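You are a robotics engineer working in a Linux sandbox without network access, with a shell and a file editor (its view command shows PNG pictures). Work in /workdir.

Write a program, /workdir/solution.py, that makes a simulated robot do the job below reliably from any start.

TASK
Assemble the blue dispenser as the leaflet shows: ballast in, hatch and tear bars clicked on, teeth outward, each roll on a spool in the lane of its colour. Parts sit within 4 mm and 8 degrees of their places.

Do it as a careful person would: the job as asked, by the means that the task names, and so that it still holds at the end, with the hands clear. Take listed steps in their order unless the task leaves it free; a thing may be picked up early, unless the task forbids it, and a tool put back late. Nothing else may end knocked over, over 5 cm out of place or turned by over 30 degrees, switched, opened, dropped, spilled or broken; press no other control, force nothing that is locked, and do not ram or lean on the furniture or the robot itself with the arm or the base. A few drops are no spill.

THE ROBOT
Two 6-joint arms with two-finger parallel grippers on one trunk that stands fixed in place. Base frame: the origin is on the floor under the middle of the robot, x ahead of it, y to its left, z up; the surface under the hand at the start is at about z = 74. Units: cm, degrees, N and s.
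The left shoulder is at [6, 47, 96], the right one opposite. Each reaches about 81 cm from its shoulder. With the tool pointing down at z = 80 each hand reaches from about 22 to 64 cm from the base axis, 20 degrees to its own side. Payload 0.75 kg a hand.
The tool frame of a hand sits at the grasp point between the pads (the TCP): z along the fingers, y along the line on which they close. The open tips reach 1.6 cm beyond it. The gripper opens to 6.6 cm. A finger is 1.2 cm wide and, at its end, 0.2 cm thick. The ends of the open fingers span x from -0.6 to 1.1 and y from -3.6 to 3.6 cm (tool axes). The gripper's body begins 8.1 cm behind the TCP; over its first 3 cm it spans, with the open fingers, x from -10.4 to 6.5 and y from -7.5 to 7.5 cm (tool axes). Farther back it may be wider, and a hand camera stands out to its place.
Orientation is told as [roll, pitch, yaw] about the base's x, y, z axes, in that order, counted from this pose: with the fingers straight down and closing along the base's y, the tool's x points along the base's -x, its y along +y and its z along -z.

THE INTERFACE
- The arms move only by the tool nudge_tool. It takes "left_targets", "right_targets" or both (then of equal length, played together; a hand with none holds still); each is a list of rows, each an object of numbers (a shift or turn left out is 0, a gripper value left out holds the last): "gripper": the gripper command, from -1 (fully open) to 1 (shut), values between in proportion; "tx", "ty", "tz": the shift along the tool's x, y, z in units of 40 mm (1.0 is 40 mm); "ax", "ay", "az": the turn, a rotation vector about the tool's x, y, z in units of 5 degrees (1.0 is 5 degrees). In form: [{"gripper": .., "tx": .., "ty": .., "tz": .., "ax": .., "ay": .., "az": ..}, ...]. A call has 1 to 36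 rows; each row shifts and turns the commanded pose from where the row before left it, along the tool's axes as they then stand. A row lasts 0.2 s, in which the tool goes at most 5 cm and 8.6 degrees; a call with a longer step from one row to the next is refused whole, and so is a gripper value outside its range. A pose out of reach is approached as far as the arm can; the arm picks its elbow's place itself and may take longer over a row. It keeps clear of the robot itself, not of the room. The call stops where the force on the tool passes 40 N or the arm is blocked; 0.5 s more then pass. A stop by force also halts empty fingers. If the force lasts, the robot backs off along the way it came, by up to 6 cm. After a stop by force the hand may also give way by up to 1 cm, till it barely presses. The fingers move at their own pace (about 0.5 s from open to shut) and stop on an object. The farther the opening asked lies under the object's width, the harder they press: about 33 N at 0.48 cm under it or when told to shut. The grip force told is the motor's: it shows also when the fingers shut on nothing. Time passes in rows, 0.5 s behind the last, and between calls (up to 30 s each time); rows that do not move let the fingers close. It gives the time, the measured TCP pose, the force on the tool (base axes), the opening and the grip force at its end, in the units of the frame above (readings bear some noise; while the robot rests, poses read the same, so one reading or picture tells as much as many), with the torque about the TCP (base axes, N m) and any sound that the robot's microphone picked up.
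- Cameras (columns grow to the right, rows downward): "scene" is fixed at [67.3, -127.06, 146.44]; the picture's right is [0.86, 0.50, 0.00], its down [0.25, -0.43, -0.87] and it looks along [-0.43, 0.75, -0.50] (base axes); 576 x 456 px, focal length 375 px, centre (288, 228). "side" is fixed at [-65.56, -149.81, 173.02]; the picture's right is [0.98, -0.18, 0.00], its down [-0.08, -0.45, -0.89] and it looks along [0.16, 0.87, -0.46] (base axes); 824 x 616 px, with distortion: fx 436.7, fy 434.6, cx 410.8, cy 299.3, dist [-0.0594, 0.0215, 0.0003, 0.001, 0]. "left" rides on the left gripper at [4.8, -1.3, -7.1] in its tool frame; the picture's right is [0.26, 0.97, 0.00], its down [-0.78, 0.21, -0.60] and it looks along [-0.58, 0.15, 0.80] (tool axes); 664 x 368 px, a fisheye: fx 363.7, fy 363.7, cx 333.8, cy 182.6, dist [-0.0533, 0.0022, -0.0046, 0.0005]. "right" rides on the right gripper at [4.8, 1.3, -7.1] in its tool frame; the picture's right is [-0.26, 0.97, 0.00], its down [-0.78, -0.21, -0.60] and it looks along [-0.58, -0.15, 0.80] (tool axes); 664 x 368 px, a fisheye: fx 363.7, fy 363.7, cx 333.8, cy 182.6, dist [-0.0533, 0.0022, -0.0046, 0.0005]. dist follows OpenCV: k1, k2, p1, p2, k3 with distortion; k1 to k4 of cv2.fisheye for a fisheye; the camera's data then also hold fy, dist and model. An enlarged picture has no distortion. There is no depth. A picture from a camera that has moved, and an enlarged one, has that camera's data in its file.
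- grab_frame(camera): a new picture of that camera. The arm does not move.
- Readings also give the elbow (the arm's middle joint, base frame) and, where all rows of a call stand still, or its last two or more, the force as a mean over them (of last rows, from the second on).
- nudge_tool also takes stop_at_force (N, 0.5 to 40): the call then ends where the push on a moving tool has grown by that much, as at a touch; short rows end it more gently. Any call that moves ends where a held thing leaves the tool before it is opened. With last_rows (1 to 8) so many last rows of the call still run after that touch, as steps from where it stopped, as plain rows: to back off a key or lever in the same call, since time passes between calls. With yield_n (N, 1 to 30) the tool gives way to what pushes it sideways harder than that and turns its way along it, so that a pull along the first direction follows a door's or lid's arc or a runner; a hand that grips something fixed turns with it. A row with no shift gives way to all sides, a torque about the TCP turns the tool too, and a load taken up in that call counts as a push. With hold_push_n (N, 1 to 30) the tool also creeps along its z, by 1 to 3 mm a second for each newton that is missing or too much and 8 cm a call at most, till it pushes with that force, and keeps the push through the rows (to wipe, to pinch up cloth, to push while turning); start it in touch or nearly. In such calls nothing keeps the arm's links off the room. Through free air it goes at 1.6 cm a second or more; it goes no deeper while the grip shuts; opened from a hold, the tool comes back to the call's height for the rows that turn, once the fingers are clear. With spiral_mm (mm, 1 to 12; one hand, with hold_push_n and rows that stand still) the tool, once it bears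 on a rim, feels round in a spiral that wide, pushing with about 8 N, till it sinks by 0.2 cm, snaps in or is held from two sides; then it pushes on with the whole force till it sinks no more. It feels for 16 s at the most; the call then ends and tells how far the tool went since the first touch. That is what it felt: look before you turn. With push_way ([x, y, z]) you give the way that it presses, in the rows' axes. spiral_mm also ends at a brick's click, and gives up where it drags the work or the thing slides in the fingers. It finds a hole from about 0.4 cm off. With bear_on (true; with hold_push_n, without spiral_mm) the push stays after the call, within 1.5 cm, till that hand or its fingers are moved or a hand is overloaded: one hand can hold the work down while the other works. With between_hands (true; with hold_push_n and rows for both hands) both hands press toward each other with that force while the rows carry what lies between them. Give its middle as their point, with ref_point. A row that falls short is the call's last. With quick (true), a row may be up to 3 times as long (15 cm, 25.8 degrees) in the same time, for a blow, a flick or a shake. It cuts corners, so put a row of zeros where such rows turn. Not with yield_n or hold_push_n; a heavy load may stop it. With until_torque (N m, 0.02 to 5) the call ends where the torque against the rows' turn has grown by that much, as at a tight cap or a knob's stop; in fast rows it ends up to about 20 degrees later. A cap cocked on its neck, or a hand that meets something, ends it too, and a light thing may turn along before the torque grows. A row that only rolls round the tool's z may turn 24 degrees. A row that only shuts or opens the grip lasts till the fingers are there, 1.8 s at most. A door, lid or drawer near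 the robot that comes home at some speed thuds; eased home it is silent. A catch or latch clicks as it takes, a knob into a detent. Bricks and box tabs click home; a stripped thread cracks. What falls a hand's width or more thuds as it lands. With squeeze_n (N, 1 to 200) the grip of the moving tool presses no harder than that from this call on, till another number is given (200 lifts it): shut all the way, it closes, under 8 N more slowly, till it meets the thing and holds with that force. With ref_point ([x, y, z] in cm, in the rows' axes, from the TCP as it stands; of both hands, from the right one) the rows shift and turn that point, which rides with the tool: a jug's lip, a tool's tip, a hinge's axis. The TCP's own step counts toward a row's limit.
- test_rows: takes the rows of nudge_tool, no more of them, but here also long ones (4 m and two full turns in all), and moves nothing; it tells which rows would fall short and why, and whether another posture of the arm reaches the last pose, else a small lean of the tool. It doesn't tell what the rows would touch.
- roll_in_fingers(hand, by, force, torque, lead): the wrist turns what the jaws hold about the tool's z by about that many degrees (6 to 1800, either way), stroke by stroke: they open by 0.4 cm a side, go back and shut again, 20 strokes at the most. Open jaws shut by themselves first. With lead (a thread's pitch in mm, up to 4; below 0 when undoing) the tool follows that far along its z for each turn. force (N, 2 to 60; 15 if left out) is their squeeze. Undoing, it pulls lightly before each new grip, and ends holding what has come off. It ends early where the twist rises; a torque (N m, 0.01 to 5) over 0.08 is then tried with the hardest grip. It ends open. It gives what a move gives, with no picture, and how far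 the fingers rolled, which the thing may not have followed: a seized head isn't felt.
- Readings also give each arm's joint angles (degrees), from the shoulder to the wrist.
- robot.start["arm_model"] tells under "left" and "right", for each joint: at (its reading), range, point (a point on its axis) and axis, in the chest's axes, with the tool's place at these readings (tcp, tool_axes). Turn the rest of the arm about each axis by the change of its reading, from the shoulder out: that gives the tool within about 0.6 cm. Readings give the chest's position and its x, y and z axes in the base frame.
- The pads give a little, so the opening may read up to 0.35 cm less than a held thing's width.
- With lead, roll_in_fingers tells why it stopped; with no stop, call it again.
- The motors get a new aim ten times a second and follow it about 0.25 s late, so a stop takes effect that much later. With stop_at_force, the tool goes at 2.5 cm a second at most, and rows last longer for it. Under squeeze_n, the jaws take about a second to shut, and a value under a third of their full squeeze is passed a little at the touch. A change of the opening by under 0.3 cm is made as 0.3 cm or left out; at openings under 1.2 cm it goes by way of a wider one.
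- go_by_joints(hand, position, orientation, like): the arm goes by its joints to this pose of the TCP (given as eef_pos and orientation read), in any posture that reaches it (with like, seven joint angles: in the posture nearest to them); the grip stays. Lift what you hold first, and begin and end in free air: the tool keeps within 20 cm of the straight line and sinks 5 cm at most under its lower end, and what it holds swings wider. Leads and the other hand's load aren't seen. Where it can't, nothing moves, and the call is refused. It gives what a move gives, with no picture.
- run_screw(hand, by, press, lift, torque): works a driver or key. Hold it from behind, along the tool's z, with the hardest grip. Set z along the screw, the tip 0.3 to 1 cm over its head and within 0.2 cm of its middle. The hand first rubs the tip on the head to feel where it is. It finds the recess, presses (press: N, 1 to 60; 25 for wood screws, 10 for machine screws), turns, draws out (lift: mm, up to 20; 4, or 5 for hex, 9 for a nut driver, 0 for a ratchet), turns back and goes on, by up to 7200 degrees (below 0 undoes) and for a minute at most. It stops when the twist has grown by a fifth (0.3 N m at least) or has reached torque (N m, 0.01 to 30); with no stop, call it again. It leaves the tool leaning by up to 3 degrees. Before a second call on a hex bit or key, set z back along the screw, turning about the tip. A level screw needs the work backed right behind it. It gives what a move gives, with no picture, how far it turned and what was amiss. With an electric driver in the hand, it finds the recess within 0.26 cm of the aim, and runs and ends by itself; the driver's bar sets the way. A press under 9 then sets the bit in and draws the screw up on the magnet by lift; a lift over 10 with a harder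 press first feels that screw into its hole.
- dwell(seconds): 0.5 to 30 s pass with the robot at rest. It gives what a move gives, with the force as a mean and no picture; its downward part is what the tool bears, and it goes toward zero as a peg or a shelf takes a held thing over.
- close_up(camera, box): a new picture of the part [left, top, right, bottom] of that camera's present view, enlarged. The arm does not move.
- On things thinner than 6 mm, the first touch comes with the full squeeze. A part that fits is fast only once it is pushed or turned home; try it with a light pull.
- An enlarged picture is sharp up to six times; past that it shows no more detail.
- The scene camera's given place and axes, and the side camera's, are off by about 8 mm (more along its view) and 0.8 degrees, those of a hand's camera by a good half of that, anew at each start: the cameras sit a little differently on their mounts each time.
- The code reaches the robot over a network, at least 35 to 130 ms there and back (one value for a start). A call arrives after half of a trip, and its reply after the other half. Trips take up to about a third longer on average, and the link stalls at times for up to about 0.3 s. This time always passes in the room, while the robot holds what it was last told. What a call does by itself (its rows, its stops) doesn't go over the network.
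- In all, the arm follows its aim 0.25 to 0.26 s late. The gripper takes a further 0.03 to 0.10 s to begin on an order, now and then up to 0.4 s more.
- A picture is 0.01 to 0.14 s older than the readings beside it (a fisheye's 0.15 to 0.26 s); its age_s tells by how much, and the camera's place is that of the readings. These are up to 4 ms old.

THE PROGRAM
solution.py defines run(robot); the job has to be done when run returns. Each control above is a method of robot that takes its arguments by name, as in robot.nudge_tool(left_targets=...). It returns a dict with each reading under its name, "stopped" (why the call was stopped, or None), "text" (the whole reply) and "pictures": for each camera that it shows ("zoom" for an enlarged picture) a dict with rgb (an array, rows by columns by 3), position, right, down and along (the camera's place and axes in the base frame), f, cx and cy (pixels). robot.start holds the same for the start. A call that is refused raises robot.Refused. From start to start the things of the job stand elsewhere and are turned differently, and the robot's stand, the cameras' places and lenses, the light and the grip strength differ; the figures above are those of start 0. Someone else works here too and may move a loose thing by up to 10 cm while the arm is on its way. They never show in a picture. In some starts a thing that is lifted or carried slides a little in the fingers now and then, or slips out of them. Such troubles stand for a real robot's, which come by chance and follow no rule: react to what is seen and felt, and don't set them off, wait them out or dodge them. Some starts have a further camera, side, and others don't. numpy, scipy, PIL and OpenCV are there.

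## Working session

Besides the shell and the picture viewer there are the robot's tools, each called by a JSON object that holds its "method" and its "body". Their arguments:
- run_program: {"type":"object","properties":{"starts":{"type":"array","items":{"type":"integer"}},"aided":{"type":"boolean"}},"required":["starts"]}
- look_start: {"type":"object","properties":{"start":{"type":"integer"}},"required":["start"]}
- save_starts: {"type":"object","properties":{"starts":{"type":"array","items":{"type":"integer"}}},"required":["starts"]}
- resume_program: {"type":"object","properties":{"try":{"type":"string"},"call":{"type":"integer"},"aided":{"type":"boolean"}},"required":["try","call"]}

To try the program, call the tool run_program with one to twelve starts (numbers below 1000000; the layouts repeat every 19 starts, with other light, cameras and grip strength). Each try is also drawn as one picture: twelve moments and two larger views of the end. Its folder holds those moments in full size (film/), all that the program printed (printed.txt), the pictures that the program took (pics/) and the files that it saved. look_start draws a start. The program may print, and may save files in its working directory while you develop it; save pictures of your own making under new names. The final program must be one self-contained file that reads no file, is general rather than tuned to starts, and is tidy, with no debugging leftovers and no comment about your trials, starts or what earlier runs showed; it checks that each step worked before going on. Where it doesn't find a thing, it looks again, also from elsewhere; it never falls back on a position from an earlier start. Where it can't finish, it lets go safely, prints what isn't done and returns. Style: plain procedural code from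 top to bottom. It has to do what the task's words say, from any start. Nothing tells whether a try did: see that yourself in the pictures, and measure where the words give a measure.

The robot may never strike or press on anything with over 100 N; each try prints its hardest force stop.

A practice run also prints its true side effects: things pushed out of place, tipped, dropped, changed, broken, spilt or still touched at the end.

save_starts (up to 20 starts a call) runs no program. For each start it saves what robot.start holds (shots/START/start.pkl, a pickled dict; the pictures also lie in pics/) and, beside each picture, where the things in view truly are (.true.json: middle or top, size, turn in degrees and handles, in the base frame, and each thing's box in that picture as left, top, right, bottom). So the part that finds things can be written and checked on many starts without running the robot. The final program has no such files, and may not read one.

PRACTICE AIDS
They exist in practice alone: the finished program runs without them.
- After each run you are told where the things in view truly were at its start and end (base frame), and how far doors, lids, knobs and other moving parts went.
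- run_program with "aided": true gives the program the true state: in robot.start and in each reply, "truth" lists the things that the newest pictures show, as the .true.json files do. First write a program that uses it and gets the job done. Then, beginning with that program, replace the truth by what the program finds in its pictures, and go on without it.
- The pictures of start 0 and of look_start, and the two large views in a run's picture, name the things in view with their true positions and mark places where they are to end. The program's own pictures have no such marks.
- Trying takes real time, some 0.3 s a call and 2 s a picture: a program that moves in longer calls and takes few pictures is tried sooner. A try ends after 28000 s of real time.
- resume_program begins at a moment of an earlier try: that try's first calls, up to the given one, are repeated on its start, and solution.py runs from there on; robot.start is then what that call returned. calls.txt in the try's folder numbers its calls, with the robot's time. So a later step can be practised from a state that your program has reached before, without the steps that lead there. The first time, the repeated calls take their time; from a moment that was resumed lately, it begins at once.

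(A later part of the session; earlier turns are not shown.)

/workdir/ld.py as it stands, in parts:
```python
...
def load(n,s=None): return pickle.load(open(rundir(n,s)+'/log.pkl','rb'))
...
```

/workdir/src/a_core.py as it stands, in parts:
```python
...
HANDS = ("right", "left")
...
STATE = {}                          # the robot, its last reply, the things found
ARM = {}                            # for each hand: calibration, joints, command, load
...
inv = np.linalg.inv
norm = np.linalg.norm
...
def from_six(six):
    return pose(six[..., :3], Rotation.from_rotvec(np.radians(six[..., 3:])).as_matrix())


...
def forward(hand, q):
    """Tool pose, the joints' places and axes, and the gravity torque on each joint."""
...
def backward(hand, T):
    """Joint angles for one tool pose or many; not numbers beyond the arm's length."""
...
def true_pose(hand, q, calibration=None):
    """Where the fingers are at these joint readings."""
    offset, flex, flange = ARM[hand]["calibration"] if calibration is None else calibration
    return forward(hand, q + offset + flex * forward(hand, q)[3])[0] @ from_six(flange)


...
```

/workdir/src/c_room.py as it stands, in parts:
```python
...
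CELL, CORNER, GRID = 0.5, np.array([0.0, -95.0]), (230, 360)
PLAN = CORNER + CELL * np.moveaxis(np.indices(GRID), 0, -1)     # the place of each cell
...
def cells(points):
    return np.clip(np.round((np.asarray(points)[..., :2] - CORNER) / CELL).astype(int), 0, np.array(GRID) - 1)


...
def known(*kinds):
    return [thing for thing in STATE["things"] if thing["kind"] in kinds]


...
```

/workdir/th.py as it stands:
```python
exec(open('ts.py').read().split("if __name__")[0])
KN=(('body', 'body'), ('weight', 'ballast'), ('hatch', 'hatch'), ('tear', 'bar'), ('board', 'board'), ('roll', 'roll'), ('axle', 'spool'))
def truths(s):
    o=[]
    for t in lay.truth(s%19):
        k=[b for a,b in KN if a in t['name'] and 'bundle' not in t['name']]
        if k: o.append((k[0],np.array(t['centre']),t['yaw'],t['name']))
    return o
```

View /workdir/runs/035_start102/film.png

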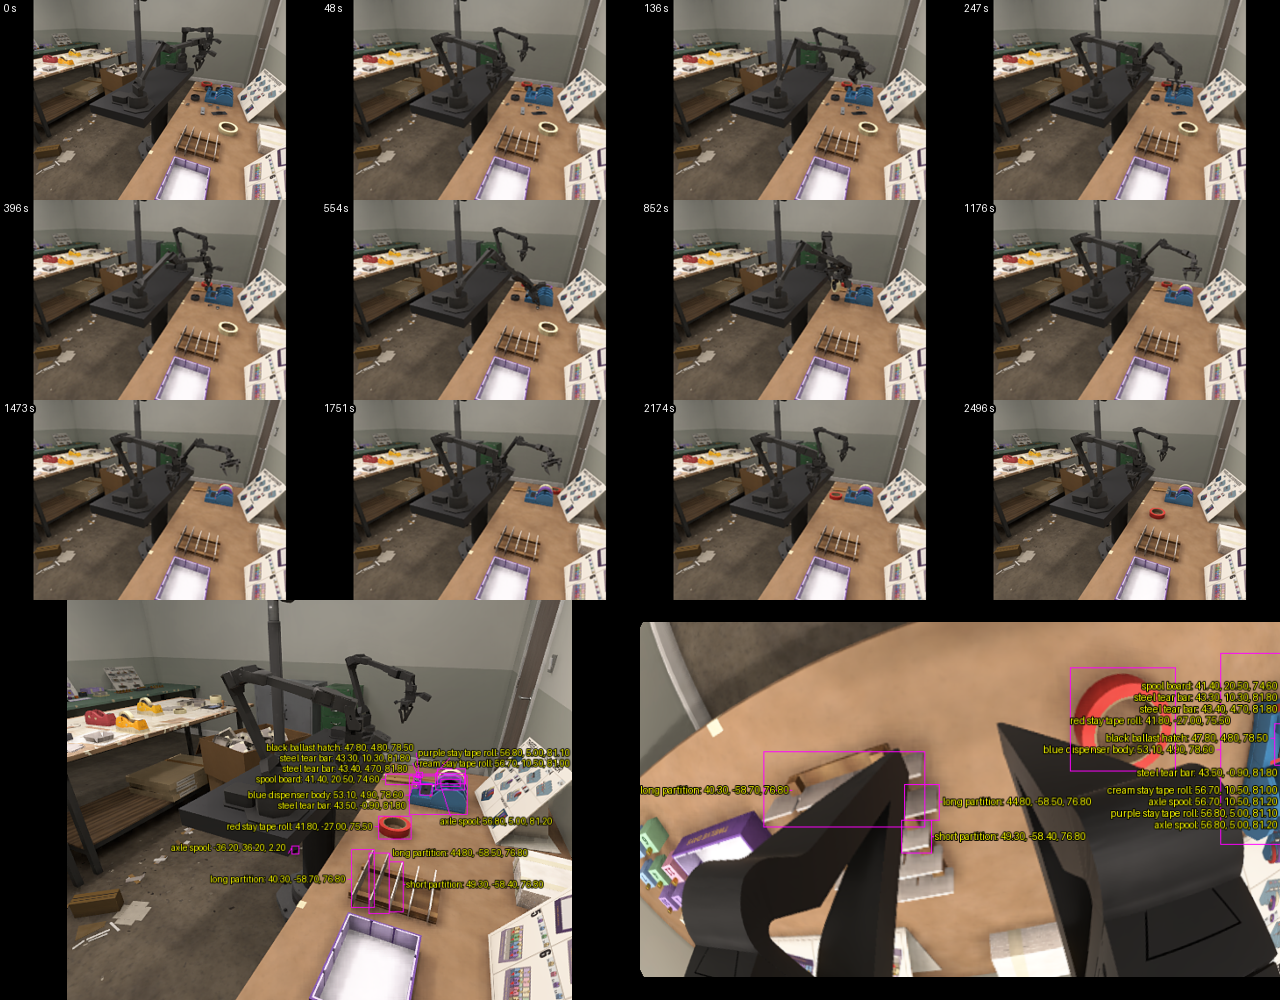

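```bash
cd /workdir && d=runs/035_start102; sed -n '505,562p' $d/calls.txt | tr '\n' ';'; echo; ls $d/pics | grep json | sed -n '130,175p' | tr '\n' ' '; echo; python3 - <<'E'
import json,glob
for f in sorted(glob.glob('/workdir/runs/035_start102/pics/*.json'))[130:175]:
    j=json.load(open(f)); print(f[-14:], [round(x,1) for x in j['position']],[round(x,2) for x in j['along']])
E
```

```text
505 1131.4 s nudge_tool;506 1131.4 s grab_frame;507 1133.2 s nudge_tool;508 1133.3 s grab_frame;509 1135.5 s nudge_tool;510 1135.6 s grab_frame;511 1137.8 s nudge_tool;512 1137.8 s grab_frame;513 1140.1 s nudge_tool;514 1140.1 s grab_frame;515 1142.3 s nudge_tool;516 1142.4 s grab_frame;517 1158.4 s nudge_tool;518 1162.0 s nudge_tool;519 1162.1 s close_up;520 1175.8 s nudge_tool;521 1175.9 s close_up;522 1188.6 s nudge_tool;523 1188.7 s close_up;524 1205.1 s nudge_tool;525 1205.2 s close_up;526 1221.7 s nudge_tool;527 1221.8 s close_up;528 1240.6 s nudge_tool;529 1245.4 s nudge_tool;530 1245.5 s close_up;531 1257.7 s nudge_tool;532 1257.7 s close_up;533 1270.8 s nudge_tool;534 1270.9 s close_up;535 1286.9 s nudge_tool;536 1291.3 s nudge_tool;537 1291.4 s close_up;538 1313.7 s nudge_tool;539 1315.7 s nudge_tool;540 1315.8 s close_up;541 1317.2 s nudge_tool;542 1318.9 s nudge_tool;543 1320.1 s nudge_tool;544 1321.1 s nudge_tool;545 1322.8 s nudge_tool;546 1324.6 s nudge_tool;547 1324.7 s close_up;548 1331.0 s nudge_tool;549 1331.1 s close_up;550 1332.5 s nudge_tool;551 1335.1 s nudge_tool;552 1336.8 s nudge_tool;553 1339.0 s nudge_tool;554 1340.8 s nudge_tool;555 1344.2 s nudge_tool;556 1346.8 s nudge_tool;557 1346.9 s grab_frame;558 1349.1 s nudge_tool;559 1349.2 s grab_frame;560 1353.4 s nudge_tool;561 1353.5 s grab_frame;562 1355.7 s nudge_tool;
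557_right.json 559_right.json 561_right.json 563_right.json 566_zoom.json 569_zoom.json 571_zoom.json 573_zoom.json 575_zoom.json 579_zoom.json 581_zoom.json 583_zoom.json 586_zoom.json 590_zoom.json 597_zoom.json 599_zoom.json 607_left.json 609_left.json 611_left.json 613_left.json 615_left.json 617_left.json 619_left.json 621_left.json 623_left.json 626_right.json 628_right.json 630_right.json 633_right.json 635_right.json 637_right.json 640_zoom.json 642_zoom.json 644_zoom.json 646_zoom.json 649_zoom.json 652_zoom.json 654_zoom.json 656_zoom.json 659_zoom.json 663_zoom.json 666_zoom.json 668_zoom.json 670_zoom.json 676_zoom.json 678_zoom.json 
559_right.json [31.9, -34.2, 113.4] [0.03, -0.17, -0.98]
561_right.json [48.6, -34.8, 112.2] [0.03, -0.15, -0.99]
563_right.json [61.1, -35.2, 112.6] [0.11, -0.13, -0.99]
/566_zoom.json [54.0, 27.1, 97.1] [0.05, 0.16, -0.99]
/569_zoom.json [58.1, 16.4, 97.9] [0.06, 0.15, -0.99]
/571_zoom.json [47.3, 9.0, 97.9] [0.38, 0.59, -0.72]
/573_zoom.json [39.3, 1.6, 98.0] [0.1, 0.23, -0.97]
/575_zoom.json [34.6, -1.6, 102.2] [0.58, 0.36, -0.74]
/579_zoom.json [61.0, -10.1, 96.6] [-0.1, -0.0, -0.99]
/581_zoom.json [72.1, -59.8, 96.2] [0.11, 0.01, -0.99]
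/583_zoom.json [62.3, -81.6, 97.4] [-0.0, 0.0, -1.0]
/586_zoom.json [43.2, 5.2, 96.7] [0.12, 0.15, -0.98]
/590_zoom.json [42.9, 36.1, 88.2] [-0.17, -0.56, -0.81]
/597_zoom.json [43.0, 36.1, 89.0] [-0.17, -0.55, -0.82]
/599_zoom.json [51.4, 38.1, 87.2] [0.58, 0.13, -0.81]
/607_left.json [33.0, 36.7, 113.3] [0.19, 0.06, -0.98]
/609_left.json [46.8, 36.9, 112.1] [0.22, 0.12, -0.97]
/611_left.json [64.5, 38.3, 112.8] [-0.02, 0.07, -1.0]
/613_left.json [59.8, 21.4, 112.2] [0.17, 0.12, -0.98]
/615_left.json [50.7, 20.6, 113.3] [-0.03, 0.15, -0.99]
/617_left.json [35.8, 20.3, 113.3] [-0.02, 0.15, -0.99]
/619_left.json [32.0, 1.2, 112.1] [0.09, 0.16, -0.98]
/621_left.json [46.6, 4.2, 112.5] [0.11, 0.08, -0.99]
/623_left.json [56.2, 7.6, 110.7] [0.27, -0.03, -0.96]
626_right.json [62.9, -22.1, 111.2] [0.02, -0.0, -1.0]
628_right.json [44.8, -17.2, 113.2] [0.12, -0.16, -0.98]
630_right.json [33.6, -14.5, 113.3] [0.03, -0.22, -0.98]
633_right.json [32.7, -33.5, 113.3] [0.02, -0.18, -0.98]
635_right.json [49.2, -38.4, 112.2] [-0.03, -0.05, -1.0]
637_right.json [65.1, -38.6, 112.8] [-0.06, 0.0, -1.0]
/640_zoom.json [54.2, 27.4, 96.8] [0.03, 0.15, -0.99]
/642_zoom.json [56.6, 16.1, 98.1] [0.07, 0.17, -0.98]
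/644_zoom.json [39.1, 6.0, 97.8] [0.13, 0.17, -0.98]
/646_zoom.json [33.7, 3.9, 102.0] [0.65, 0.22, -0.73]
/649_zoom.json [56.2, 5.1, 106.2] [0.25, 0.05, -0.97]
/652_zoom.json [59.4, -9.1, 93.6] [0.66, 0.14, -0.74]
/654_zoom.json [55.9, -9.5, 96.8] [0.3, 0.0, -0.95]
/656_zoom.json [45.9, -3.2, 97.4] [0.66, -0.14, -0.74]
/659_zoom.json [76.6, 37.3, 93.0] [0.37, -0.21, -0.9]
/663_zoom.json [69.7, -49.5, 96.0] [0.06, -0.14, -0.99]
/666_zoom.json [44.2, 6.7, 96.4] [0.21, 0.05, -0.98]
/668_zoom.json [34.4, 4.2, 102.3] [0.68, 0.09, -0.72]
/670_zoom.json [51.5, 38.2, 87.5] [0.58, 0.14, -0.81]
/676_zoom.json [51.3, 38.6, 88.6] [0.58, 0.14, -0.8]
/678_zoom.json [59.6, 25.1, 87.6] [0.02, 0.6, -0.8]
```

```bash
cd /workdir && cat ld.py dev.py | head -120; ls runs/033_start45 | head -30
```

```text
import glob,pickle,sys
for f in sorted(glob.glob('/workdir/src/[a-z]_*.py')): exec(open(f).read())
np.set_printoptions(precision=2,suppress=True,linewidth=220)
from mont import mont
def rundir(n,s=None): return sorted(glob.glob(f'/workdir/runs/{int(n):03d}_start{"*" if s is None else s}'))[0]
def load(n,s=None): return pickle.load(open(rundir(n,s)+'/log.pkl','rb'))
def pic(e):
    p=dict(e['pic']);p['rgb']=cv2.imdecode(p['png'],1);p['maps']={}
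    p['smooth']=cv2.GaussianBlur(np.sqrt(p['rgb'].astype(np.float32)+10),(0,0),0.8);return p
def bgr(p,g=0.8): return np.ascontiguousarray((255*(p['rgb'][...,::-1]/255.)**g).astype(np.uint8))
def draw(m,p,T,img=None,col=(0,0,255)):
    a=bgr(p) if img is None else img
    s=visible(m,p,T)
    if len(s['points']):
        for u,v in project(p,apply(T,s['points'])): cv2.circle(a,(int(round(u)),int(round(v))),1,col,-1)
    return a

# ================= development harness
import pickle, time, traceback
np.set_printoptions(precision=2, suppress=True, linewidth=200)
LOG = []; SPENT = {}; T0 = time.time(); TAG = ['']
class Spy:
    def __init__(s, robot): s.r = robot; s.start = robot.start; s.Refused = robot.Refused; s.n = 0; s.reply = robot.start
    def __getattr__(s, name):
        def call(**kw):
            t0 = time.time(); r = getattr(s.r, name)(**kw); s.n += 1; SPENT[name] = SPENT.get(name, 0) + np.array([1, time.time() - t0])
            if name not in ('grab_frame', 'close_up'):
                s.reply = r
                LOG.append(dict(kind=name, n=s.n, kw=kw, r={k: v for k, v in r.items() if k != 'pictures'}, arm={h: dict(command=np.copy(ARM[h]['command']), side=np.copy(ARM[h]['side']), q=backward(h, read_pose(r, h))) for h in HANDS}))
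                extra = [l for l in r['text'].split('\n') if not l.startswith(('clock', 'left_', 'right_', 'chest', 'left joints', 'right joints', 'stops so far'))]
                if extra or r['stopped']: say('   >>', r['stopped'] or '', ' | '.join(extra)[:300])
            if r.get('truth'): STATE['truth'] = r['truth']
            return r
        return call
LINES = []
def say(*a): LINES.append('%4d ' % STATE['robot'].n + ' '.join(str(x) for x in a))
_prepared = prepared
def prepared(hand, picture):
    p = _prepared(hand, picture)
    q = {k: v for k, v in p.items() if k not in ('smooth', 'maps', 'rgb')}
    q['png'] = cv2.imencode('.jpg', p['rgb'], [cv2.IMWRITE_JPEG_QUALITY, 97, cv2.IMWRITE_JPEG_SAMPLING_FACTOR, cv2.IMWRITE_JPEG_SAMPLING_FACTOR_444])[1]
    LOG.append(dict(kind='pic', n=STATE['robot'].n, pic=q, tool=tool(hand), tag=TAG[-1], truth=STATE.get('truth'), opening=ARM[hand]['opening'], other=tool(OTHER[hand]),
                    things=[(t['kind'], where(t), t.get('hand')) for t in STATE['things']]))
    return p
def savelog():
    pickle.dump(LOG, open('log.pkl', 'wb')); open('trace.txt', 'w').write('\n'.join(LINES) + '\n')
def checkpoint():
    pickle.dump((ARM, {k: v for k, v in STATE.items() if k not in ('robot', 'reply')}, STATE['robot'].n), open('cp_%04d.pkl' % STATE['robot'].n, 'wb'))
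    say('CHECKPOINT')
_refine = refine
def refine(kind, T0, picture, spread, frame=None):
    q, T = _refine(kind, T0, picture, spread, frame)
    if picture.get('model') != 'fisheye' and TAG[-1].split(' ')[0] not in ('recover',):
        e = next(e for e in LOG[::-1] if e['kind'] == 'pic'); e.setdefault('fits', []).append((kind, T)); e.setdefault('priors', []).append((kind, T0, q))
        F = pose(T0[:3, 3]) if frame is None else frame
        if not TAG[-1].startswith('inspect'): say('     fit %-7s q=%.2f' % (kind, q), to_six(inv(F) @ T @ inv(T0) @ F))
    return q, T
def brief(x):
    if isinstance(x, dict) and 'kind' in x: return x['kind']
    if isinstance(x, dict) and 'G' in x: return 'w%.1f/t%.0f%s' % (x['width'], np.degrees(np.arccos(min(1, abs(x['G'][2, 2])))), '!' * x['rough'])
    if isinstance(x, np.ndarray) and x.shape == (4, 4): return str(x[:3, 3].round(1))
    if isinstance(x, tuple): return '(' + ' '.join(brief(y) for y in x) + ')'
    if isinstance(x, (float, np.floating)): return '%.2f' % x
    if isinstance(x, (str, int, bool, np.bool_, np.integer)) or x is None: return str(x)
    return '.'
def traced(name, before=True, after=None):
    f = globals()[name]
    def g(*a, **k):
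        if before: say(name, *map(brief, a)); TAG.append(name + ' ' + ' '.join(brief(x) for x in a[:1] if isinstance(x, dict)))
        n = STATE['robot'].n
        try: r = f(*a, **k)
        except Trouble as t: say('  !!', name, t); raise
        finally:
            if before: TAG.pop()
        if after: say('    ', name, after(r, *a), '(%d calls)' % (STATE['robot'].n - n))
        return r
    globals()[name] = g
for name in ('take', 'put_down', 'pass_over', 'line_up', 'peek', 'poke', 'push_home', 'let_go', 'confirm', 'slip_on', 'stand_spool', 'enter_lane', 'find_body', 'learn_arms', 'take_survey', 'recover', 'in_the_way', 'set_aside', 'move_away', 'press_home', 'over_spool'): traced(name)
traced('settle', False, lambda r, *a: '%.2f' % r)
traced('seize', False, lambda r, t, h, *a: '%.2f' % ARM[h]['opening'])
PLACE = [np.eye(4)]
def _seat(r, thing, base, seat): PLACE[:] = r, r @ inv(seat), seat; return rel(thing)
def _peek(r, thing, base, seat, h): PLACE[:] = r, r @ inv(seat), seat; return rel(thing)
traced('peek', False, _peek)
def rel(thing):
    B = (PLACE[0] if thing['kind'] == 'roll' else known('body')[0]['T'])[:3, :3]; return '%s ang %.1f' % (B.T @ (where(thing) - PLACE[0])[:3, 3], miss(thing, PLACE[0])[2])
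traced('see_seat', False, _seat)
traced('misfit', False, lambda r, *a: '%.2f' % r)
traced('press', False, lambda r, h, f, n: '%g/%d %s F %s' % (f, n, rel(ARM[h]['holds']) if ARM[h]['holds'] else '', STATE['robot'].reply[h + '_contact_force']))
def spy_look(h):
    t = ARM[h]['holds']
    if not globals().get('CLICK_PICS') or t['kind'] != 'bar': return ''
    b = known('body')[0]; P = close_view(h, np.vstack([outline(t), where(t)[:3, 3] + box(-4, 4, -4, 4, -1, 1)]))
    q1, T = _refine('bar', where(t), among_others(P, t), 2 * IN_HAND, tool(h) @ pose(TIP)); q2, B = _refine('body', PLACE[1], among_others(P, b), ON_TOP)
    LOG[-1].update(fits=[('bar', T), ('body', B)], priors=[('bar', T, q1), ('body', B, q2)]); six = to_six(inv(B @ PLACE[2]) @ T)
    return 'SEEN %s slid %s q %.2f %.2f' % (six, to_six(inv(where(t)) @ T)[1:4], q1, q2)
_bear = bear_down
def bear_down(h, f):
    if f == 20: say('   before', spy_look(h))
    _bear(h, f); F = STATE['robot'].reply[h + '_contact_force']; say('    bear_down', f, rel(ARM[h]['holds']) if ARM[h]['holds'] else '', 'F', F, spy_look(h) if f == 20 or f > 20 and not STATE['snapped'] else '')
traced('wiggle', False, lambda r, h, f: rel(ARM[h]['holds']))
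traced('dip', False, lambda r, t, p, h, *_: '%.2f: %s' % (h, rel(t)))
traced('take_stock', False, lambda r, *a: ' '.join('%s[%.0f,%.0f]' % (t['kind'], *where(t)[:2, 3]) for t in STATE['things']))
traced('inspect', True, lambda r, *a: '%s %s -> %s' % (a[0], a[1], [(t['kind'], to_six(t['T']).round(1), t.get('fallen')) for t in STATE['things'][-1:] if t['kind'] == a[0]]))
traced('plan', False, lambda r, *a: brief(r))
_grip = grip
def grip(hand, opening, **k):
    kind = TAG[-1].split(' ')[-1]
    if opening or kind not in ('roll', 'reel') or not globals().get('SQUASH_PICS'): return _grip(hand, opening, **k)
    t = min(known(kind), key=lambda t: norm(where(t)[:3, 3] - tool(hand)[:3, 3])); TAG.append('squash ' + TAG[-1])
    close_view(hand, outline(t)); r = _grip(hand, opening, **k); close_view(hand, outline(t)); TAG.pop()
    return r
_attempt = attempt
def attempt(step, arguments):
    checkpoint(); say('=====', step.__name__, 'real %.0f clock %s' % (time.time() - T0, STATE['robot'].reply['clock'])); return _attempt(step, arguments)
_recover = recover
def recover():
    checkpoint()
    if globals().get('STOP_AT_RECOVER', 99) <= STATE.setdefault('recovers', 0): raise RuntimeError('too many recoveries')
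    STATE['recovers'] += 1
calls.txt
cp_0066.pkl
cp_0113.pkl
cp_0152.pkl
cp_0178.pkl
cp_0220.pkl
cp_0261.pkl
cp_0363.pkl
cp_0404.pkl
cp_0591.pkl
cp_0666.pkl
film
film.png
log.pkl
pics
printed.txt
solution.py
trace.txt
```

```bash
cd /workdir && cat > cy2.py <<'E'
exec(open('/workdir/ld.py').read())
cases=[]
for d in sorted(sum([glob.glob('runs/%s_start*'%r) for r in sys.argv[1:]],[])):
    L=pickle.load(open(d+'/log.pkl','rb'));cps=sorted(glob.glob(d+'/cp_*.pkl'));arm,st,_=pickle.load(open(cps[-1],'rb'));ARM.update(arm);STATE.update(st)
    top=STATE['tabletop'];inside=(ndimage.distance_transform_edt(top)-ndimage.distance_transform_edt(~top))*CELL
    b=known('body')[0]['T'][:2,3]
    edge=[PLAN[np.argmax(top[:,cells(np.array([0,y]))[1]]),0,0] for y in (-20,0,20)]
    load_={};prev=None;tag='';out=[]
    for e in L:
        if e['kind']=='pic':
            tag=e['tag'];last=e
            load_={h:(k,inv(e['tool'] if h==e['pic']['hand'] else e['other'])@T) for k,T,h in e['things'] if h};continue
        for h in HANDS:
            if h in load_ and h+'_targets' in e['kw'] and prev and 'hold_push_n' not in e['kw']:
                if e['r'][h+'_grasp_force']<5: load_.pop(h);continue
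                k,ih=load_[h];T=forward(h,prev['arm'][h]['command'])[0];P=[]
                for r in e['kw'][h+'_targets']:
                    T=T@from_six(np.array([r.get(n,0) for n in('tx','ty','tz','ax','ay','az')])*[4,4,4,5,5,5]);q=backward(h,T)
                    if not np.isnan(q).any(): P.append((true_pose(h,q)@ih)[:3,3])
                P=np.array(P)
                if len(P)<2 or norm(P[-1]-P[0])<5: continue
                ins=inside[tuple(cells(P).T)]
                cases.append((d,e['n'],h,k,ih,prev['arm'],e['arm'],last['things'],ins))
                if ins.min()<3: out.append('   n%d %s %s after[%s] rows %d inside %.0f %.0f %.0f z %.0f %.0f %.0f from %s to %s'%(e['n'],h,k,tag,len(P),ins[0],ins.min(),ins[-1],P[0,2]-74,P[:,2].max()-74,P[-1,2]-74,P[0,:2].round(),P[-1,:2].round()))
        prev=e
    print(d,'edge',edge);print('\n'.join(out)) if out else 0
pickle.dump(cases,open('carry.pkl','wb'));print(len(cases))
E
python3 cy2.py 033 034
```

```text
runs/033_start39 edge [np.float64(25.0), np.float64(27.0), np.float64(30.5)]
   n192 right bar after[take bar] rows 31 inside 2 2 4 z 9 19 2 from [ 62. -34.] to [29. -7.]
   n392 left roll after[take roll] rows 35 inside 7 0 0 z 9 18 8 from [72. 23.] to [30. 20.]
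   n394 left roll after[peek roll] rows 10 inside 0 0 10 z 10 13 7 from [31. 20.] to [39. 16.]
   n620 left reel after[take reel] rows 29 inside 10 1 5 z 10 18 15 from [40. 14.] to [32.  3.]
runs/033_start45 edge [np.float64(29.0), np.float64(28.5), np.float64(27.5)]
   n162 right bar after[take bar] rows 35 inside 2 2 15 z 8 13 9 from [ 32. -15.] to [44. -1.]
   n191 right bar after[take bar] rows 24 inside 18 2 2 z 7 20 2 from [49. -9.] to [31.  5.]
   n473 left spool after[take spool] rows 13 inside 6 -1 -1 z 11 11 5 from [35.  7.] to [26. 22.]
   n644 left reel after[pass_over reel] rows 16 inside 8 2 2 z 20 22 19 from [58.  5.] to [63.  3.]
runs/033_start58 edge [np.float64(25.0), np.float64(27.5), np.float64(30.5)]
   n173 right bar after[take bar] rows 27 inside 2 2 15 z 8 14 9 from [ 28. -10.] to [42. -5.]
   n232 right bar after[take bar] rows 29 inside 2 2 4 z 8 18 2 from [ 62. -34.] to [30. -7.]
   n399 left roll after[take roll] rows 33 inside 7 -3 -3 z 11 16 8 from [72. 23.] to [28. 22.]
   n401 left roll after[peek roll] rows 11 inside -3 -3 9 z 10 12 7 from [28. 21.] to [39. 16.]
   n516 left reel after[take reel] rows 26 inside 10 2 4 z 10 17 14 from [39. 15.] to [30. -6.]
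runs/033_start60 edge [np.float64(30.5), np.float64(27.5), np.float64(24.0)]
   n134 right bar after[take bar] rows 15 inside 3 2 9 z 7 17 9 from [ 35. -28.] to [ 39. -17.]
runs/033_start62 edge [np.float64(30.0), np.float64(30.0), np.float64(0.0)]
   n339 left roll after[take roll] rows 12 inside 8 1 1 z 8 15 15 from [54.  9.] to [30. -1.]
   n341 left roll after[peek roll] rows 7 inside 2 2 7 z 12 12 7 from [32. -2.] to [37. -4.]
runs/033_start63 edge [np.float64(34.0), np.float64(30.0), np.float64(28.0)]
   n261 left reel after[take reel] rows 35 inside 8 2 10 z 8 16 14 from [37.  6.] to [40. -1.]
runs/033_start64 edge [np.float64(29.0), np.float64(29.0), np.float64(28.0)]
   n153 right bar after[take bar] rows 35 inside 2 2 15 z 8 13 9 from [ 32. -15.] to [43. -1.]
runs/033_start65 edge [np.float64(24.5), np.float64(29.0), np.float64(32.0)]
   n168 right bar after[take bar] rows 16 inside 14 2 2 z 8 17 9 from [ 38. -25.] to [ 29. -12.]
   n202 right bar after[take bar] rows 36 inside 15 2 2 z 7 17 12 from [ 41. -42.] to [31. -0.]
   n232 right bar after[take bar] rows 36 inside 13 2 2 z 7 19 15 from [ 53. -16.] to [29. -7.]
   n256 right roll after[take roll] rows 36 inside 12 0 0 z 9 22 17 from [ 52. -47.] to [30.  1.]
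   n259 right roll after[peek roll] rows 14 inside 0 0 5 z 15 18 8 from [30.  1.] to [35. 12.]
   n279 left reel after[take reel] rows 29 inside 6 2 5 z 9 24 17 from [36. 12.] to [33. -6.]
   n364 right reel after[pass_over reel] rows 25 inside 5 2 15 z 21 40 17 from [33. -6.] to [42. -9.]
   n420 left reel after[take reel] rows 36 inside 15 1 2 z 11 21 15 from [45.  9.] to [31.  5.]
runs/033_start68 edge [np.float64(29.0), np.float64(28.5), np.float64(29.0)]
   n398 left reel after[take reel] rows 30 inside 8 3 4 z 9 27 20 from [38. 11.] to [32. -5.]
   n523 right spool after[take spool] rows 30 inside 5 -4 -4 z 9 23 5 from [62. -9.] to [26. 11.]
   n525 right spool after[peek spool] rows 10 inside -4 -4 8 z 8 11 5 from [26. 11.] to [38. 11.]
runs/033_start72 edge [np.float64(32.0), np.float64(32.0), np.float64(31.0)]
runs/033_start73 edge [np.float64(27.5), np.float64(29.5), np.float64(32.0)]
   n151 right bar after[take bar] rows 15 inside 14 2 2 z 8 13 9 from [ 36. -35.] to [32. -8.]
   n196 right roll after[take roll] rows 26 inside 12 -4 -4 z 9 20 12 from [ 62. -28.] to [29. 18.]
   n198 right roll after[peek roll] rows 7 inside -1 -1 6 z 14 14 8 from [31. 18.] to [37. 14.]
   n358 left reel after[take reel] rows 36 inside 16 -12 -12 z 11 54 54 from [57.  9.] to [19. 12.]
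   n359 left reel after[take reel] rows 22 inside 6 -23 -23 z 19 20 -11 from [35.  2.] to [ 8. 13.]
runs/033_start93 edge [np.float64(29.5), np.float64(29.0), np.float64(31.5)]
   n173 left hatch after[take hatch] rows 30 inside 6 2 2 z 9 18 3 from [66.  6.] to [31. -4.]
   n190 right hatch after[take hatch] rows 36 inside 2 2 20 z 7 20 20 from [30. -3.] to [ 49. -10.]
runs/034_start76 edge [np.float64(35.0), np.float64(31.0), np.float64(27.0)]
runs/034_start77 edge [np.float64(25.0), np.float64(27.0), np.float64(30.5)]
   n171 right bar after[take bar] rows 36 inside 3 3 15 z 8 13 13 from [ 27. -18.] to [42. -5.]
   n249 right bar after[take bar] rows 31 inside 2 2 4 z 8 19 2 from [ 62. -33.] to [30. -7.]
   n426 left roll after[take roll] rows 36 inside 8 -3 -2 z 10 24 10 from [72. 23.] to [27. 15.]
   n428 left roll after[peek roll] rows 7 inside 0 0 10 z 10 10 8 from [30. 15.] to [39. 15.]
   n451 right reel after[take reel] rows 32 inside 10 3 4 z 9 33 18 from [39. 15.] to [31. -1.]
runs/034_start78 edge [np.float64(36.0), np.float64(34.5), np.float64(36.0)]
   n256 right roll after[take roll] rows 30 inside 5 1 2 z 10 17 10 from [ 73. -37.] to [37. 20.]
   n258 right roll after[peek roll] rows 12 inside 1 0 10 z 14 16 8 from [36. 20.] to [45. 14.]
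runs/034_start80 edge [np.float64(27.0), np.float64(30.0), np.float64(33.0)]
   n150 right bar after[take bar] rows 36 inside 2 2 11 z 8 17 12 from [ 30. -17.] to [40. -4.]
   n209 right bar after[take bar] rows 16 inside 2 0 4 z 3 5 -9 from [31.  1.] to [34. 10.]
   n228 left bar after[take bar] rows 36 inside 2 2 12 z 8 18 10 from [32. -1.] to [42.  6.]
runs/034_start85 edge [np.float64(28.5), np.float64(25.5), np.float64(24.0)]
   n287 right reel after[take reel] rows 36 inside 5 3 4 z 10 19 19 from [30. 15.] to [28.  7.]
runs/034_start86 edge [np.float64(26.0), np.float64(25.5), np.float64(26.0)]
   n272 right roll after[take roll] rows 31 inside 13 -2 -2 z 10 19 13 from [ 56. -35.] to [24. 20.]
   n274 right roll after[peek roll] rows 9 inside -2 -2 8 z 17 17 8 from [24. 20.] to [34. 19.]
   n314 left reel after[take reel] rows 24 inside 9 2 4 z 10 21 14 from [35. 20.] to [30.  0.]
   n391 left reel after[take reel] rows 36 inside 8 -8 -3 z 11 73 67 from [54. 19.] to [23.  4.]
   n392 left reel after[take reel] rows 19 inside 6 -24 -24 z 10 10 -18 from [31. -2.] to [ 2. 32.]
   n460 left spool after[take spool] rows 15 inside 7 2 3 z 11 11 5 from [32.  4.] to [28. 23.]
   n527 left reel after[pass_over reel] rows 22 inside 4 2 8 z 16 16 1 from [60.  6.] to [55.  6.]
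runs/034_start87 edge [np.float64(29.5), np.float64(28.5), np.float64(29.0)]
   n264 right roll after[take roll] rows 30 inside 5 -2 -2 z 10 22 13 from [ 67. -43.] to [28.  5.]
   n266 right roll after[peek roll] rows 16 inside -1 -1 8 z 17 17 8 from [28.  5.] to [38. 10.]
   n413 right spool after[take spool] rows 30 inside 5 -4 -4 z 11 22 5 from [63. -9.] to [26. 10.]
   n415 right spool after[peek spool] rows 11 inside -4 -4 8 z 8 11 5 from [26. 11.] to [37. 11.]
   n464 left reel after[take reel] rows 23 inside 9 -2 2 z 19 19 11 from [37.  4.] to [30.  9.]
runs/034_start88 edge [np.float64(30.5), np.float64(31.0), np.float64(32.0)]
   n149 right bar after[take bar] rows 30 inside 2 2 12 z 8 18 9 from [32. -3.] to [42. -8.]
   n432 right spool after[take spool] rows 25 inside 5 1 1 z 9 14 5 from [ 35. -31.] to [32.  6.]
   n434 right spool after[peek spool] rows 6 inside 2 2 6 z 8 9 6 from [33.  7.] to [38.  4.]
   n502 right spool after[peek spool] rows 8 inside 6 0 0 z 7 9 6 from [38.  4.] to [32.  7.]
   n504 right spool after[peek spool] rows 7 inside 1 1 7 z 9 10 9 from [32.  7.] to [38.  4.]
   n529 left roll after[take roll] rows 19 inside 8 2 2 z 8 18 12 from [45. 19.] to [34.  3.]
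   n562 left reel after[take reel] rows 23 inside 6 1 6 z 10 20 17 from [37.  3.] to [35. -7.]
runs/034_start89 edge [np.float64(27.0), np.float64(32.0), np.float64(36.5)]
   n77 right ballast after[take ballast] rows 32 inside 2 2 16 z 6 21 6 from [33. -6.] to [46. -6.]
   n269 left roll after[pass_over roll] rows 36 inside 13 2 7 z 24 29 13 from [45.  4.] to [43. 18.]
   n311 right reel after[pass_over reel] rows 13 inside 9 -2 -2 z 20 23 16 from [41. -3.] to [31.  4.]
   n313 right reel after[peek reel] rows 11 inside -2 -2 10 z 20 22 16 from [31.  4.] to [43.  4.]
runs/034_start90 edge [np.float64(29.0), np.float64(27.0), np.float64(24.5)]
   n120 left hatch after[take hatch] rows 23 inside 3 3 18 z 8 18 5 from [28.  6.] to [47.  4.]
runs/034_start92 edge [np.float64(27.5), np.float64(30.5), np.float64(32.0)]
   n155 right bar after[take bar] rows 15 inside 14 3 3 z 8 13 9 from [ 36. -36.] to [32. -8.]
   n257 left reel after[take reel] rows 27 inside 6 1 6 z 9 22 18 from [37. 13.] to [36. -6.]
runs/034_start94 edge [np.float64(24.0), np.float64(25.5), np.float64(26.5)]
   n78 right ballast after[take ballast] rows 27 inside 2 2 11 z 7 18 5 from [ 27. -23.] to [36.  3.]
523
```

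```bash
cd /workdir && python3 - <<'E'
import json,glob
fs=sorted(glob.glob('/workdir/runs/035_start102/pics/*.json'))
for f in fs[108:122]:
    j=json.load(open(f)); print(f[-14:], [round(x,1) for x in j['position']],[round(x,2) for x in j['along']])
E
```

```text
/485_zoom.json [37.0, -6.8, 100.4] [0.12, 0.81, -0.58]
/491_zoom.json [37.0, -7.6, 100.6] [-0.15, -0.07, -0.99]
/493_zoom.json [37.2, 2.3, 102.6] [-0.15, -0.04, -0.99]
/503_zoom.json [36.9, -1.2, 99.8] [-0.15, -0.05, -0.99]
/507_zoom.json [52.3, 5.5, 103.1] [0.08, -0.15, -0.99]
/510_zoom.json [52.5, 6.0, 101.5] [0.09, -0.17, -0.98]
/515_zoom.json [52.5, 5.9, 101.4] [0.09, -0.16, -0.98]
/521_zoom.json [52.4, 5.8, 95.9] [0.07, -0.14, -0.99]
/523_zoom.json [30.5, 1.1, 87.4] [0.51, -0.59, -0.62]
/529_zoom.json [30.1, 1.3, 88.0] [0.5, -0.58, -0.65]
/533_left.json [32.8, 39.2, 113.2] [0.19, -0.03, -0.98]
/535_left.json [48.1, 36.7, 112.6] [0.15, 0.15, -0.98]
/537_left.json [62.9, 37.1, 112.6] [0.01, 0.09, -1.0]
/540_left.json [61.4, 20.9, 112.6] [0.06, 0.08, -0.99]
```

```bash
cd /workdir && cat off2.py; cat sub.py; sed -n 120,160p dev.py; cat chk.py; cat x.py
```

```text
exec(open('th.py').read())
def setup(s):
    STATE.clear();STATE.update(things=[],random=np.random.default_rng(0))
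    for h in HANDS: ARM[h]=dict(calibration=np.array([np.zeros(6),FLEX,np.zeros(6)]),holds=None,opening=6.6,q=np.array([0,0,90,0,90,0.]))
    seen=[]
    for k,c,yaw,name in truths(s):
        z=c[2] if k in ROUND else 74.13 if k=='body' else 74
        t=dict(kind=k,T=flat(c[0],c[1],yaw,z),name=name)
        if k=='bar': t['T']=t['T']@pose((0,.3,0))
        if k=='roll': t['lane']=['cream','purple','red'].index(name.split()[0])
        STATE['things'].append(t)
    STATE['clutter']=TABLE+np.where(PLAN[...,0]<18.5,9.5,0.)
    STATE['tabletop']=footprint(np.vstack([outline(t) for t in standing()]))
def tl(o): return '%s%d/%d%s'%(o[1][0],round(np.degrees(np.arccos(min(1,abs(o[2]['G'][2,2]))))),round(o[2]['width']*10),'!'*o[2]['rough'])
def sim(t,goals,things,extra):
    out=[]
    for _ in range(8):
        try:
            c,pick,act,arg=plan(t,goals,extra)
            if c==np.inf: raise Trouble('inf')
        except Trouble as e: t['hand']=None;return ' '.join(out)+' NONE %s'%e
        if not t.get('hand'):
            out.append('%s(%.0f)'%(tl(pick),pick[0]));t.update(hand=pick[1],hold=pick[2],in_hand=inv(pick[2]['G']));continue
        if act=='place':
            T=goals[arg]@inv(t['in_hand']);out.append('=%.0f/%.0f'%(np.degrees(np.arccos(-T[2,2])),effort(t['hand'],T)));t['T']=goals[arg];t['hand']=None;return ' '.join(out)
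        if act=='put down': t['T']=arg;t['hand']=None;out.append('>[%d,%d]'%tuple(arg[:2,3]))
        else:
            t0=time.time()
            try: T,spin,hold=arg
            except Trouble as e: t['hand']=None;return ' '.join(out)+' NOMEET'
            g=t['hand'];o=OTHER[g]
            out.append('pass[%d,%d,%d top%.0f s%.0f,%.0f]'%(*T[:3,3],np.degrees(np.arccos((T@spin)[2,1])),strain(g,T@inv(t['in_hand'])),strain(o,T@spin@hold['G'])))
            t.update(hand=o,hold=hold,in_hand=inv(hold['G']))
    t['hand']=None
    return ' '.join(out)+' LOOP'
if __name__=='__main__':
  for s in map(int,sys.argv[1:]):
    t0=time.time();setup(s);body=known('body')[0];B=body['T'];o=[]
    t=known('ballast')[0];o.append('W '+sim(t,alike('ballast',B@pose((0,-5.36,2.3))),standing(t),.4));t['T']=B@pose((0,-5.36,1.05))
    t=known('hatch')[0];o.append('H '+sim(t,alike('hatch',B@pose((0,-5.36,3.34))),standing(t),1.0))
    left=list(LANES)
    for t in sorted(known('bar'),key=lambda t:t['T'][0,3]):
        G=np.array([B@pose((x,-9.525,6.99)) for x in left]);o.append('B '+sim(t,G,standing(t),.8));left.pop(int(norm(G[:,:3,3]-t['T'][:3,3],axis=1).argmin()))
    board=known('board')[0]
    for t in sorted(known('roll'),key=lambda t:t['lane']):
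        S=[x for x in known('spool') if x['T'][2,3]>76.5]
        if not S:
            sp=known('spool')[0];G=np.vstack([alike('spool',board['T']@pose((0,y,2.7))) for y in HOLES]);o.append('S '+sim(sp,G,standing(sp),1));S=[sp]
        G=np.vstack([alike('roll',lifted(x['T'],1.3)) for x in S]);o.append('\n    R '+sim(t,G,standing(t),1.5))
        sp=min(S,key=lambda x:norm(x['T'][:2,3]-t['T'][:2,3]));STATE['things']=standing(sp);t['kind']='reel';t['T']=sp['T']
        G=either_way_up(B@pose((LANES[t['lane']],3.77,6.92),turn('y',90)));o.append('L '+sim(t,G,standing(t),1.0))
    print(s,'%.0fs'%(time.time()-t0),' | '.join(o),flush=True)
def sub(f,a,b):
    f='/workdir/'+f; s=open(f).read(); assert s.count(a)==1,(f,a,s.count(a)); open(f,'w').write(s.replace(a,b))
    except Exception:
        tb = traceback.format_exc(); say(tb); print(*[l for l in tb.split('\n') if 'File' in l][-2:], tb.split('\n')[-2])
    finally:
        say('END real %.0f cpu %.0f' % (time.time() - T0, time.process_time()), SPENT); savelog(); print('seated', sum('seat' in t for t in STATE['things']), 'calls', STATE['robot'].n, 'real %.0f' % (time.time() - T0))
import runpy,dis,builtins,types,sys
g=runpy.run_path('solution.py');code=compile(open('solution.py').read(),'s','exec');used=set()
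def walk(c):
    for i in dis.get_instructions(c):
        if i.opname in('LOAD_GLOBAL','LOAD_NAME'):
            used.add(i.argval)
            if i.opname=='LOAD_GLOBAL' and i.argval not in g and not hasattr(builtins,i.argval) and i.argval not in('CP','experiment'): print('UNDEFINED',i.argval,c.co_name)
    for k in c.co_consts:
        if isinstance(k,types.CodeType): walk(k)
walk(code);print('unused:',[n for n in g if n not in used and not n.startswith('__') and n!='run'])
STOP_AT_RECOVER = 12
_misfit = misfit
def misfit(thing, place, picture):
    r = _misfit(thing, place, picture)
    STATE['second'] = not STATE.get('second')
    return 2.0 if STATE['second'] else r
```

```bash
cd /workdir && cat src/d_calib.py
```

```text
# ---------------------------------------------------------------- the hand cameras and the joints' offsets

FLEX = np.array([0, 0, 0, 0.5, 0.35, 0])     # degrees per N m of gravity torque
FREE = (5, 5, 5, 10, 10, 10)


def wake_up(robot):
    """Reads the start and finds each camera's place on its hand from the fingers in its picture."""
    STATE.clear()
    STATE.update(robot=robot, things=[], sightings=[], snapped=False, random=np.random.default_rng(0),
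                 tabletop=np.zeros(GRID, bool), clutter=TABLE + np.where(PLAN[..., 0] < 60, 10.0, 27.0))
    for hand in HANDS:
        ARM[hand] = dict(calibration=np.array([np.zeros(6), FLEX, np.zeros(6)]), holds=None)
    take_readings(robot.start)
    for hand in HANDS:
        arm, lens = ARM[hand], robot.start["pictures"][hand]
        arm["command"], arm["side"] = arm["q"].copy(), np.zeros(6)
        camera = pose(lens["position"], np.array([lens["right"], lens["down"], lens["along"]]).T)
        arm["mount"] = from_six(to_six(inv(read_pose(robot.start, hand)) @ camera))
        arm["lens"] = dict(lens, rgb=lens["rgb"][..., :0])
        find_fingers(hand, lens)


def find_fingers(hand, lens):
    arm = ARM[hand]
    picture = dict(prepared(hand, lens), screens=[])
    model = shape(fingers(arm["opening"], 3.6), step=0.08)
    model = thinned(model, model["points"][:, 2] > -1.9)
    guesses = [pose((0, 0, depth), turn("z", roll)) @ inv(arm["mount"])
               for depth in np.arange(-1.8, 1.9, 0.3) for roll in np.arange(-1.8, 1.9, 0.6)]
    guesses = search(model, picture, guesses, 60, 2)[:20]
    quality, T = best_fit(fit(model, picture, T, (5, 5, 5, 0.25, 0.25, 0.25)) for T in guesses)
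    if quality > 0.5:
        arm["mount"] = inv(T)


def sight_body(picture, guesses):
    """Looks for the body near these poses of the room and notes the sighting; gives its pose in the room, or None."""
    camera = true_pose(picture["hand"], picture["q"]) @ ARM[picture["hand"]]["mount"]
    leans = from_six(np.array(list(itertools.product([0], [0], (3.5, 5, 6.5), range(-8, 9, 4), range(-8, 9, 4), (-3, 0, 3)))))
    for upright in search(MODELS["body"], picture, inv(camera) @ np.array(guesses), 130, 5)[:4]:
        for T in [upright] + search(MODELS["body"], picture, upright @ leans @ pose((0, 0, -5)), 30, 4)[:3]:
            for reaches in ((16, 14, 10, 10), (10, 7, 7, 5, 5, 3, 3)):
                quality, T = fit(MODELS["body"], picture, T, FREE, reaches)
            if quality > 0.68:
                STATE["sightings"].append((picture["hand"], picture["q"], T))
                return camera @ T
    return None


def calibrate(body):
    """Fits both arms' joint offsets and the body's place to all sightings of the body."""
    prior = np.array([np.zeros(6), FLEX, np.zeros(6)])
    spread = np.array([[1.5, 0.5, 0.5, 4, 2.5, 4], [0, 0.02, 0.08, 0.25, 0.2, 0], [0.05, 0.05, 0.08, 0.2, 0.2, 0]])

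    def unpack(x):
        return body["T"] @ flat(*x[:3], z=0), dict(zip(HANDS, prior + spread * x[3:].reshape(2, 3, 6)))

    def misses(x):
        place, calibration = unpack(x)
        rows = [to_six(inv(true_pose(hand, q, calibration[hand])) @ place @ inv(ARM[hand]["mount"] @ T))
                for hand, q, T in STATE["sightings"]]
        return np.r_[np.ravel(np.array(rows) / [0.04, 0.04, 0.04, 0.12, 0.12, 0.12]), x[3:]]

    result = least_squares(misses, np.zeros(39), max_nfev=5)
    result = least_squares(misses, result.x, loss="cauchy", f_scale=3, max_nfev=6)
    body["T"], calibration = unpack(result.x)
    for hand in HANDS:
        ARM[hand]["calibration"] = calibration[hand]


def on_plan(picture, image, height):
    """An image as it lies over the table's cells at that height, and which cells it shows."""
    points = apply(inv(picture["camera"]), np.dstack([PLAN, np.full(GRID, height)]).reshape(-1, 3))
    at = project(picture, points).astype(np.float32).reshape(*GRID, 2)
    return cv2.remap(image, at[..., 0], at[..., 1], cv2.INTER_LINEAR), in_sight(picture, points).reshape(GRID)


def viewpoints(hand, point, distance, slant=0, fuss=1.0):
    """Yields tool poses from which the hand's camera has a free view of a point, the easiest first."""
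    arm, ground = ARM[hand], heights(2.5)
    angles = STATE["random"].uniform((-180, 0, -180), (180, 60, 180), (4000, 3))
    axes = Rotation.from_euler("ZYZ", angles, degrees=True).as_matrix() @ DOWN
    rays = axes @ arm["mount"][:3, :3] @ (0, -0.15, 0.99)
    poses = pose(np.asarray(point) - distance * rays - axes @ arm["mount"][:3, 3], axes)
    effort = np.nan_to_num(norm(backward(hand, poses) - arm["q"], axis=1)) / 120
    costs = strain(hand, poses) + fuss * (effort + ((np.degrees(np.arccos(-rays[:, 2].clip(-1, 1))) - slant) / 12) ** 2)
    own, walls = hand_points(OPEN, arm["holds"]), heights(0.0)
    for i in np.argsort(costs)[:np.sum(costs < 25)]:
        line = point - np.linspace(0.4, 1, 12)[:, None] * distance * rays[i]
        if headroom(apply(poses[i], own), ground) > 3.5 and headroom(line, walls) > 0:
            yield poses[i]


def go_and_see(hand, point, distance, slant=0):
    """Points the hand's camera at a point, with empty fingers out of its way; tells whether it could."""
    park(OTHER[hand])
    for T in itertools.islice(viewpoints(hand, point, distance, slant), 12):
        if route(hand, ARM[hand]["q"], joints_for(hand, T), ARM[hand]["opening"]):
            travel(hand, T)
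            if not ARM[hand]["holds"] and ARM[hand]["opening"] < OPEN - 0.5:
                grip(hand, OPEN)
            return True
    return False


def look_at(point, size=7, slant=15):
    """An enlarged picture of a place on the table, from whichever hand gets a view of it."""
    for hand in sorted(HANDS, key=lambda hand: (bool(ARM[hand]["holds"]), norm(SHOULDER[hand] - point))):
        if go_and_see(hand, point, 24, slant) or go_and_see(hand, point, 34, slant):
            return close_view(hand, point + circle(size, 0, 12))
    raise Trouble("no camera gets a view of a place on the table")


def find_body():
    """Looks over the table for a large blue thing, then closely for its turn."""
    for x, y in ((48, -4), (50, -26), (48, 16), (38, -12), (62, -12), (62, 8), (48, -42)):
        hand = "right" if y < 0 else "left"
        if not go_and_see(hand, (x, y, TABLE), 42):
            continue
        picture = wide_view(hand)
        rgb, shown = on_plan(picture, picture["rgb"].astype(np.float32), TABLE + 5)
        blue = ndimage.gaussian_filter(shown * (rgb[..., 2] > 1.4 * rgb[..., 0] + 8).astype(float), 6 / CELL)
        middle = np.r_[PLAN[np.unravel_index(blue.argmax(), GRID)], TABLE + 4]
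        if blue.max() > 0.3 and go_and_see(hand, middle, 32, 20):
            picture = close_view(hand, middle + box(-13, 13, -13, 13, -4, 4))
            T = sight_body(picture, [flat(*middle[:2], yaw) for yaw in range(0, 360, 4)])
            if T is not None:
                return dict(kind="body", T=flat(*apply(T, (0, 0, 4))[:2], heading(T[:3, 0]), TABLE + 0.13))
    raise Trouble("the dispenser was not found")


def learn_arms(body):
    """Sights the body from unlike postures of both arms, and fits the joints' offsets to what was seen."""
    pictures = []
    for hand in HANDS:
        park(OTHER[hand])
        middle = apply(body["T"], (0, 0, 4))
        poses = [T for far in (23, 27, 31) for T in itertools.islice(viewpoints(hand, middle, far, 25, 0.1), 120)]
        joints = backward(hand, np.array(poses)) / (8, 15, 20, 25, 12, 50)
        chosen = [0]
        while len(chosen) < 7:
            chosen.append(norm(joints[:, None] - joints[chosen], axis=2).min(1).argmax())
        for i in sorted(chosen, key=lambda i: joints[i, 5]):
            if route(hand, ARM[hand]["q"], joints_for(hand, poses[i]), OPEN):
                travel(hand, poses[i])
                pictures.append(close_view(hand, outline(body)))
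    for turns in (range(-12, 13, 3), range(-21, 22, 3), range(-4, 5, 2)):
        guesses = [body["T"] @ flat(0, 0, yaw, z) for yaw in turns for z in (-1, 1)]
        pictures = [picture for picture in pictures if sight_body(picture, guesses) is None]
        calibrate(body)
    if min(sum(sighting[0] == hand for sighting in STATE["sightings"]) for hand in HANDS) < 4:
        raise Trouble("the dispenser could not be seen well enough")
```

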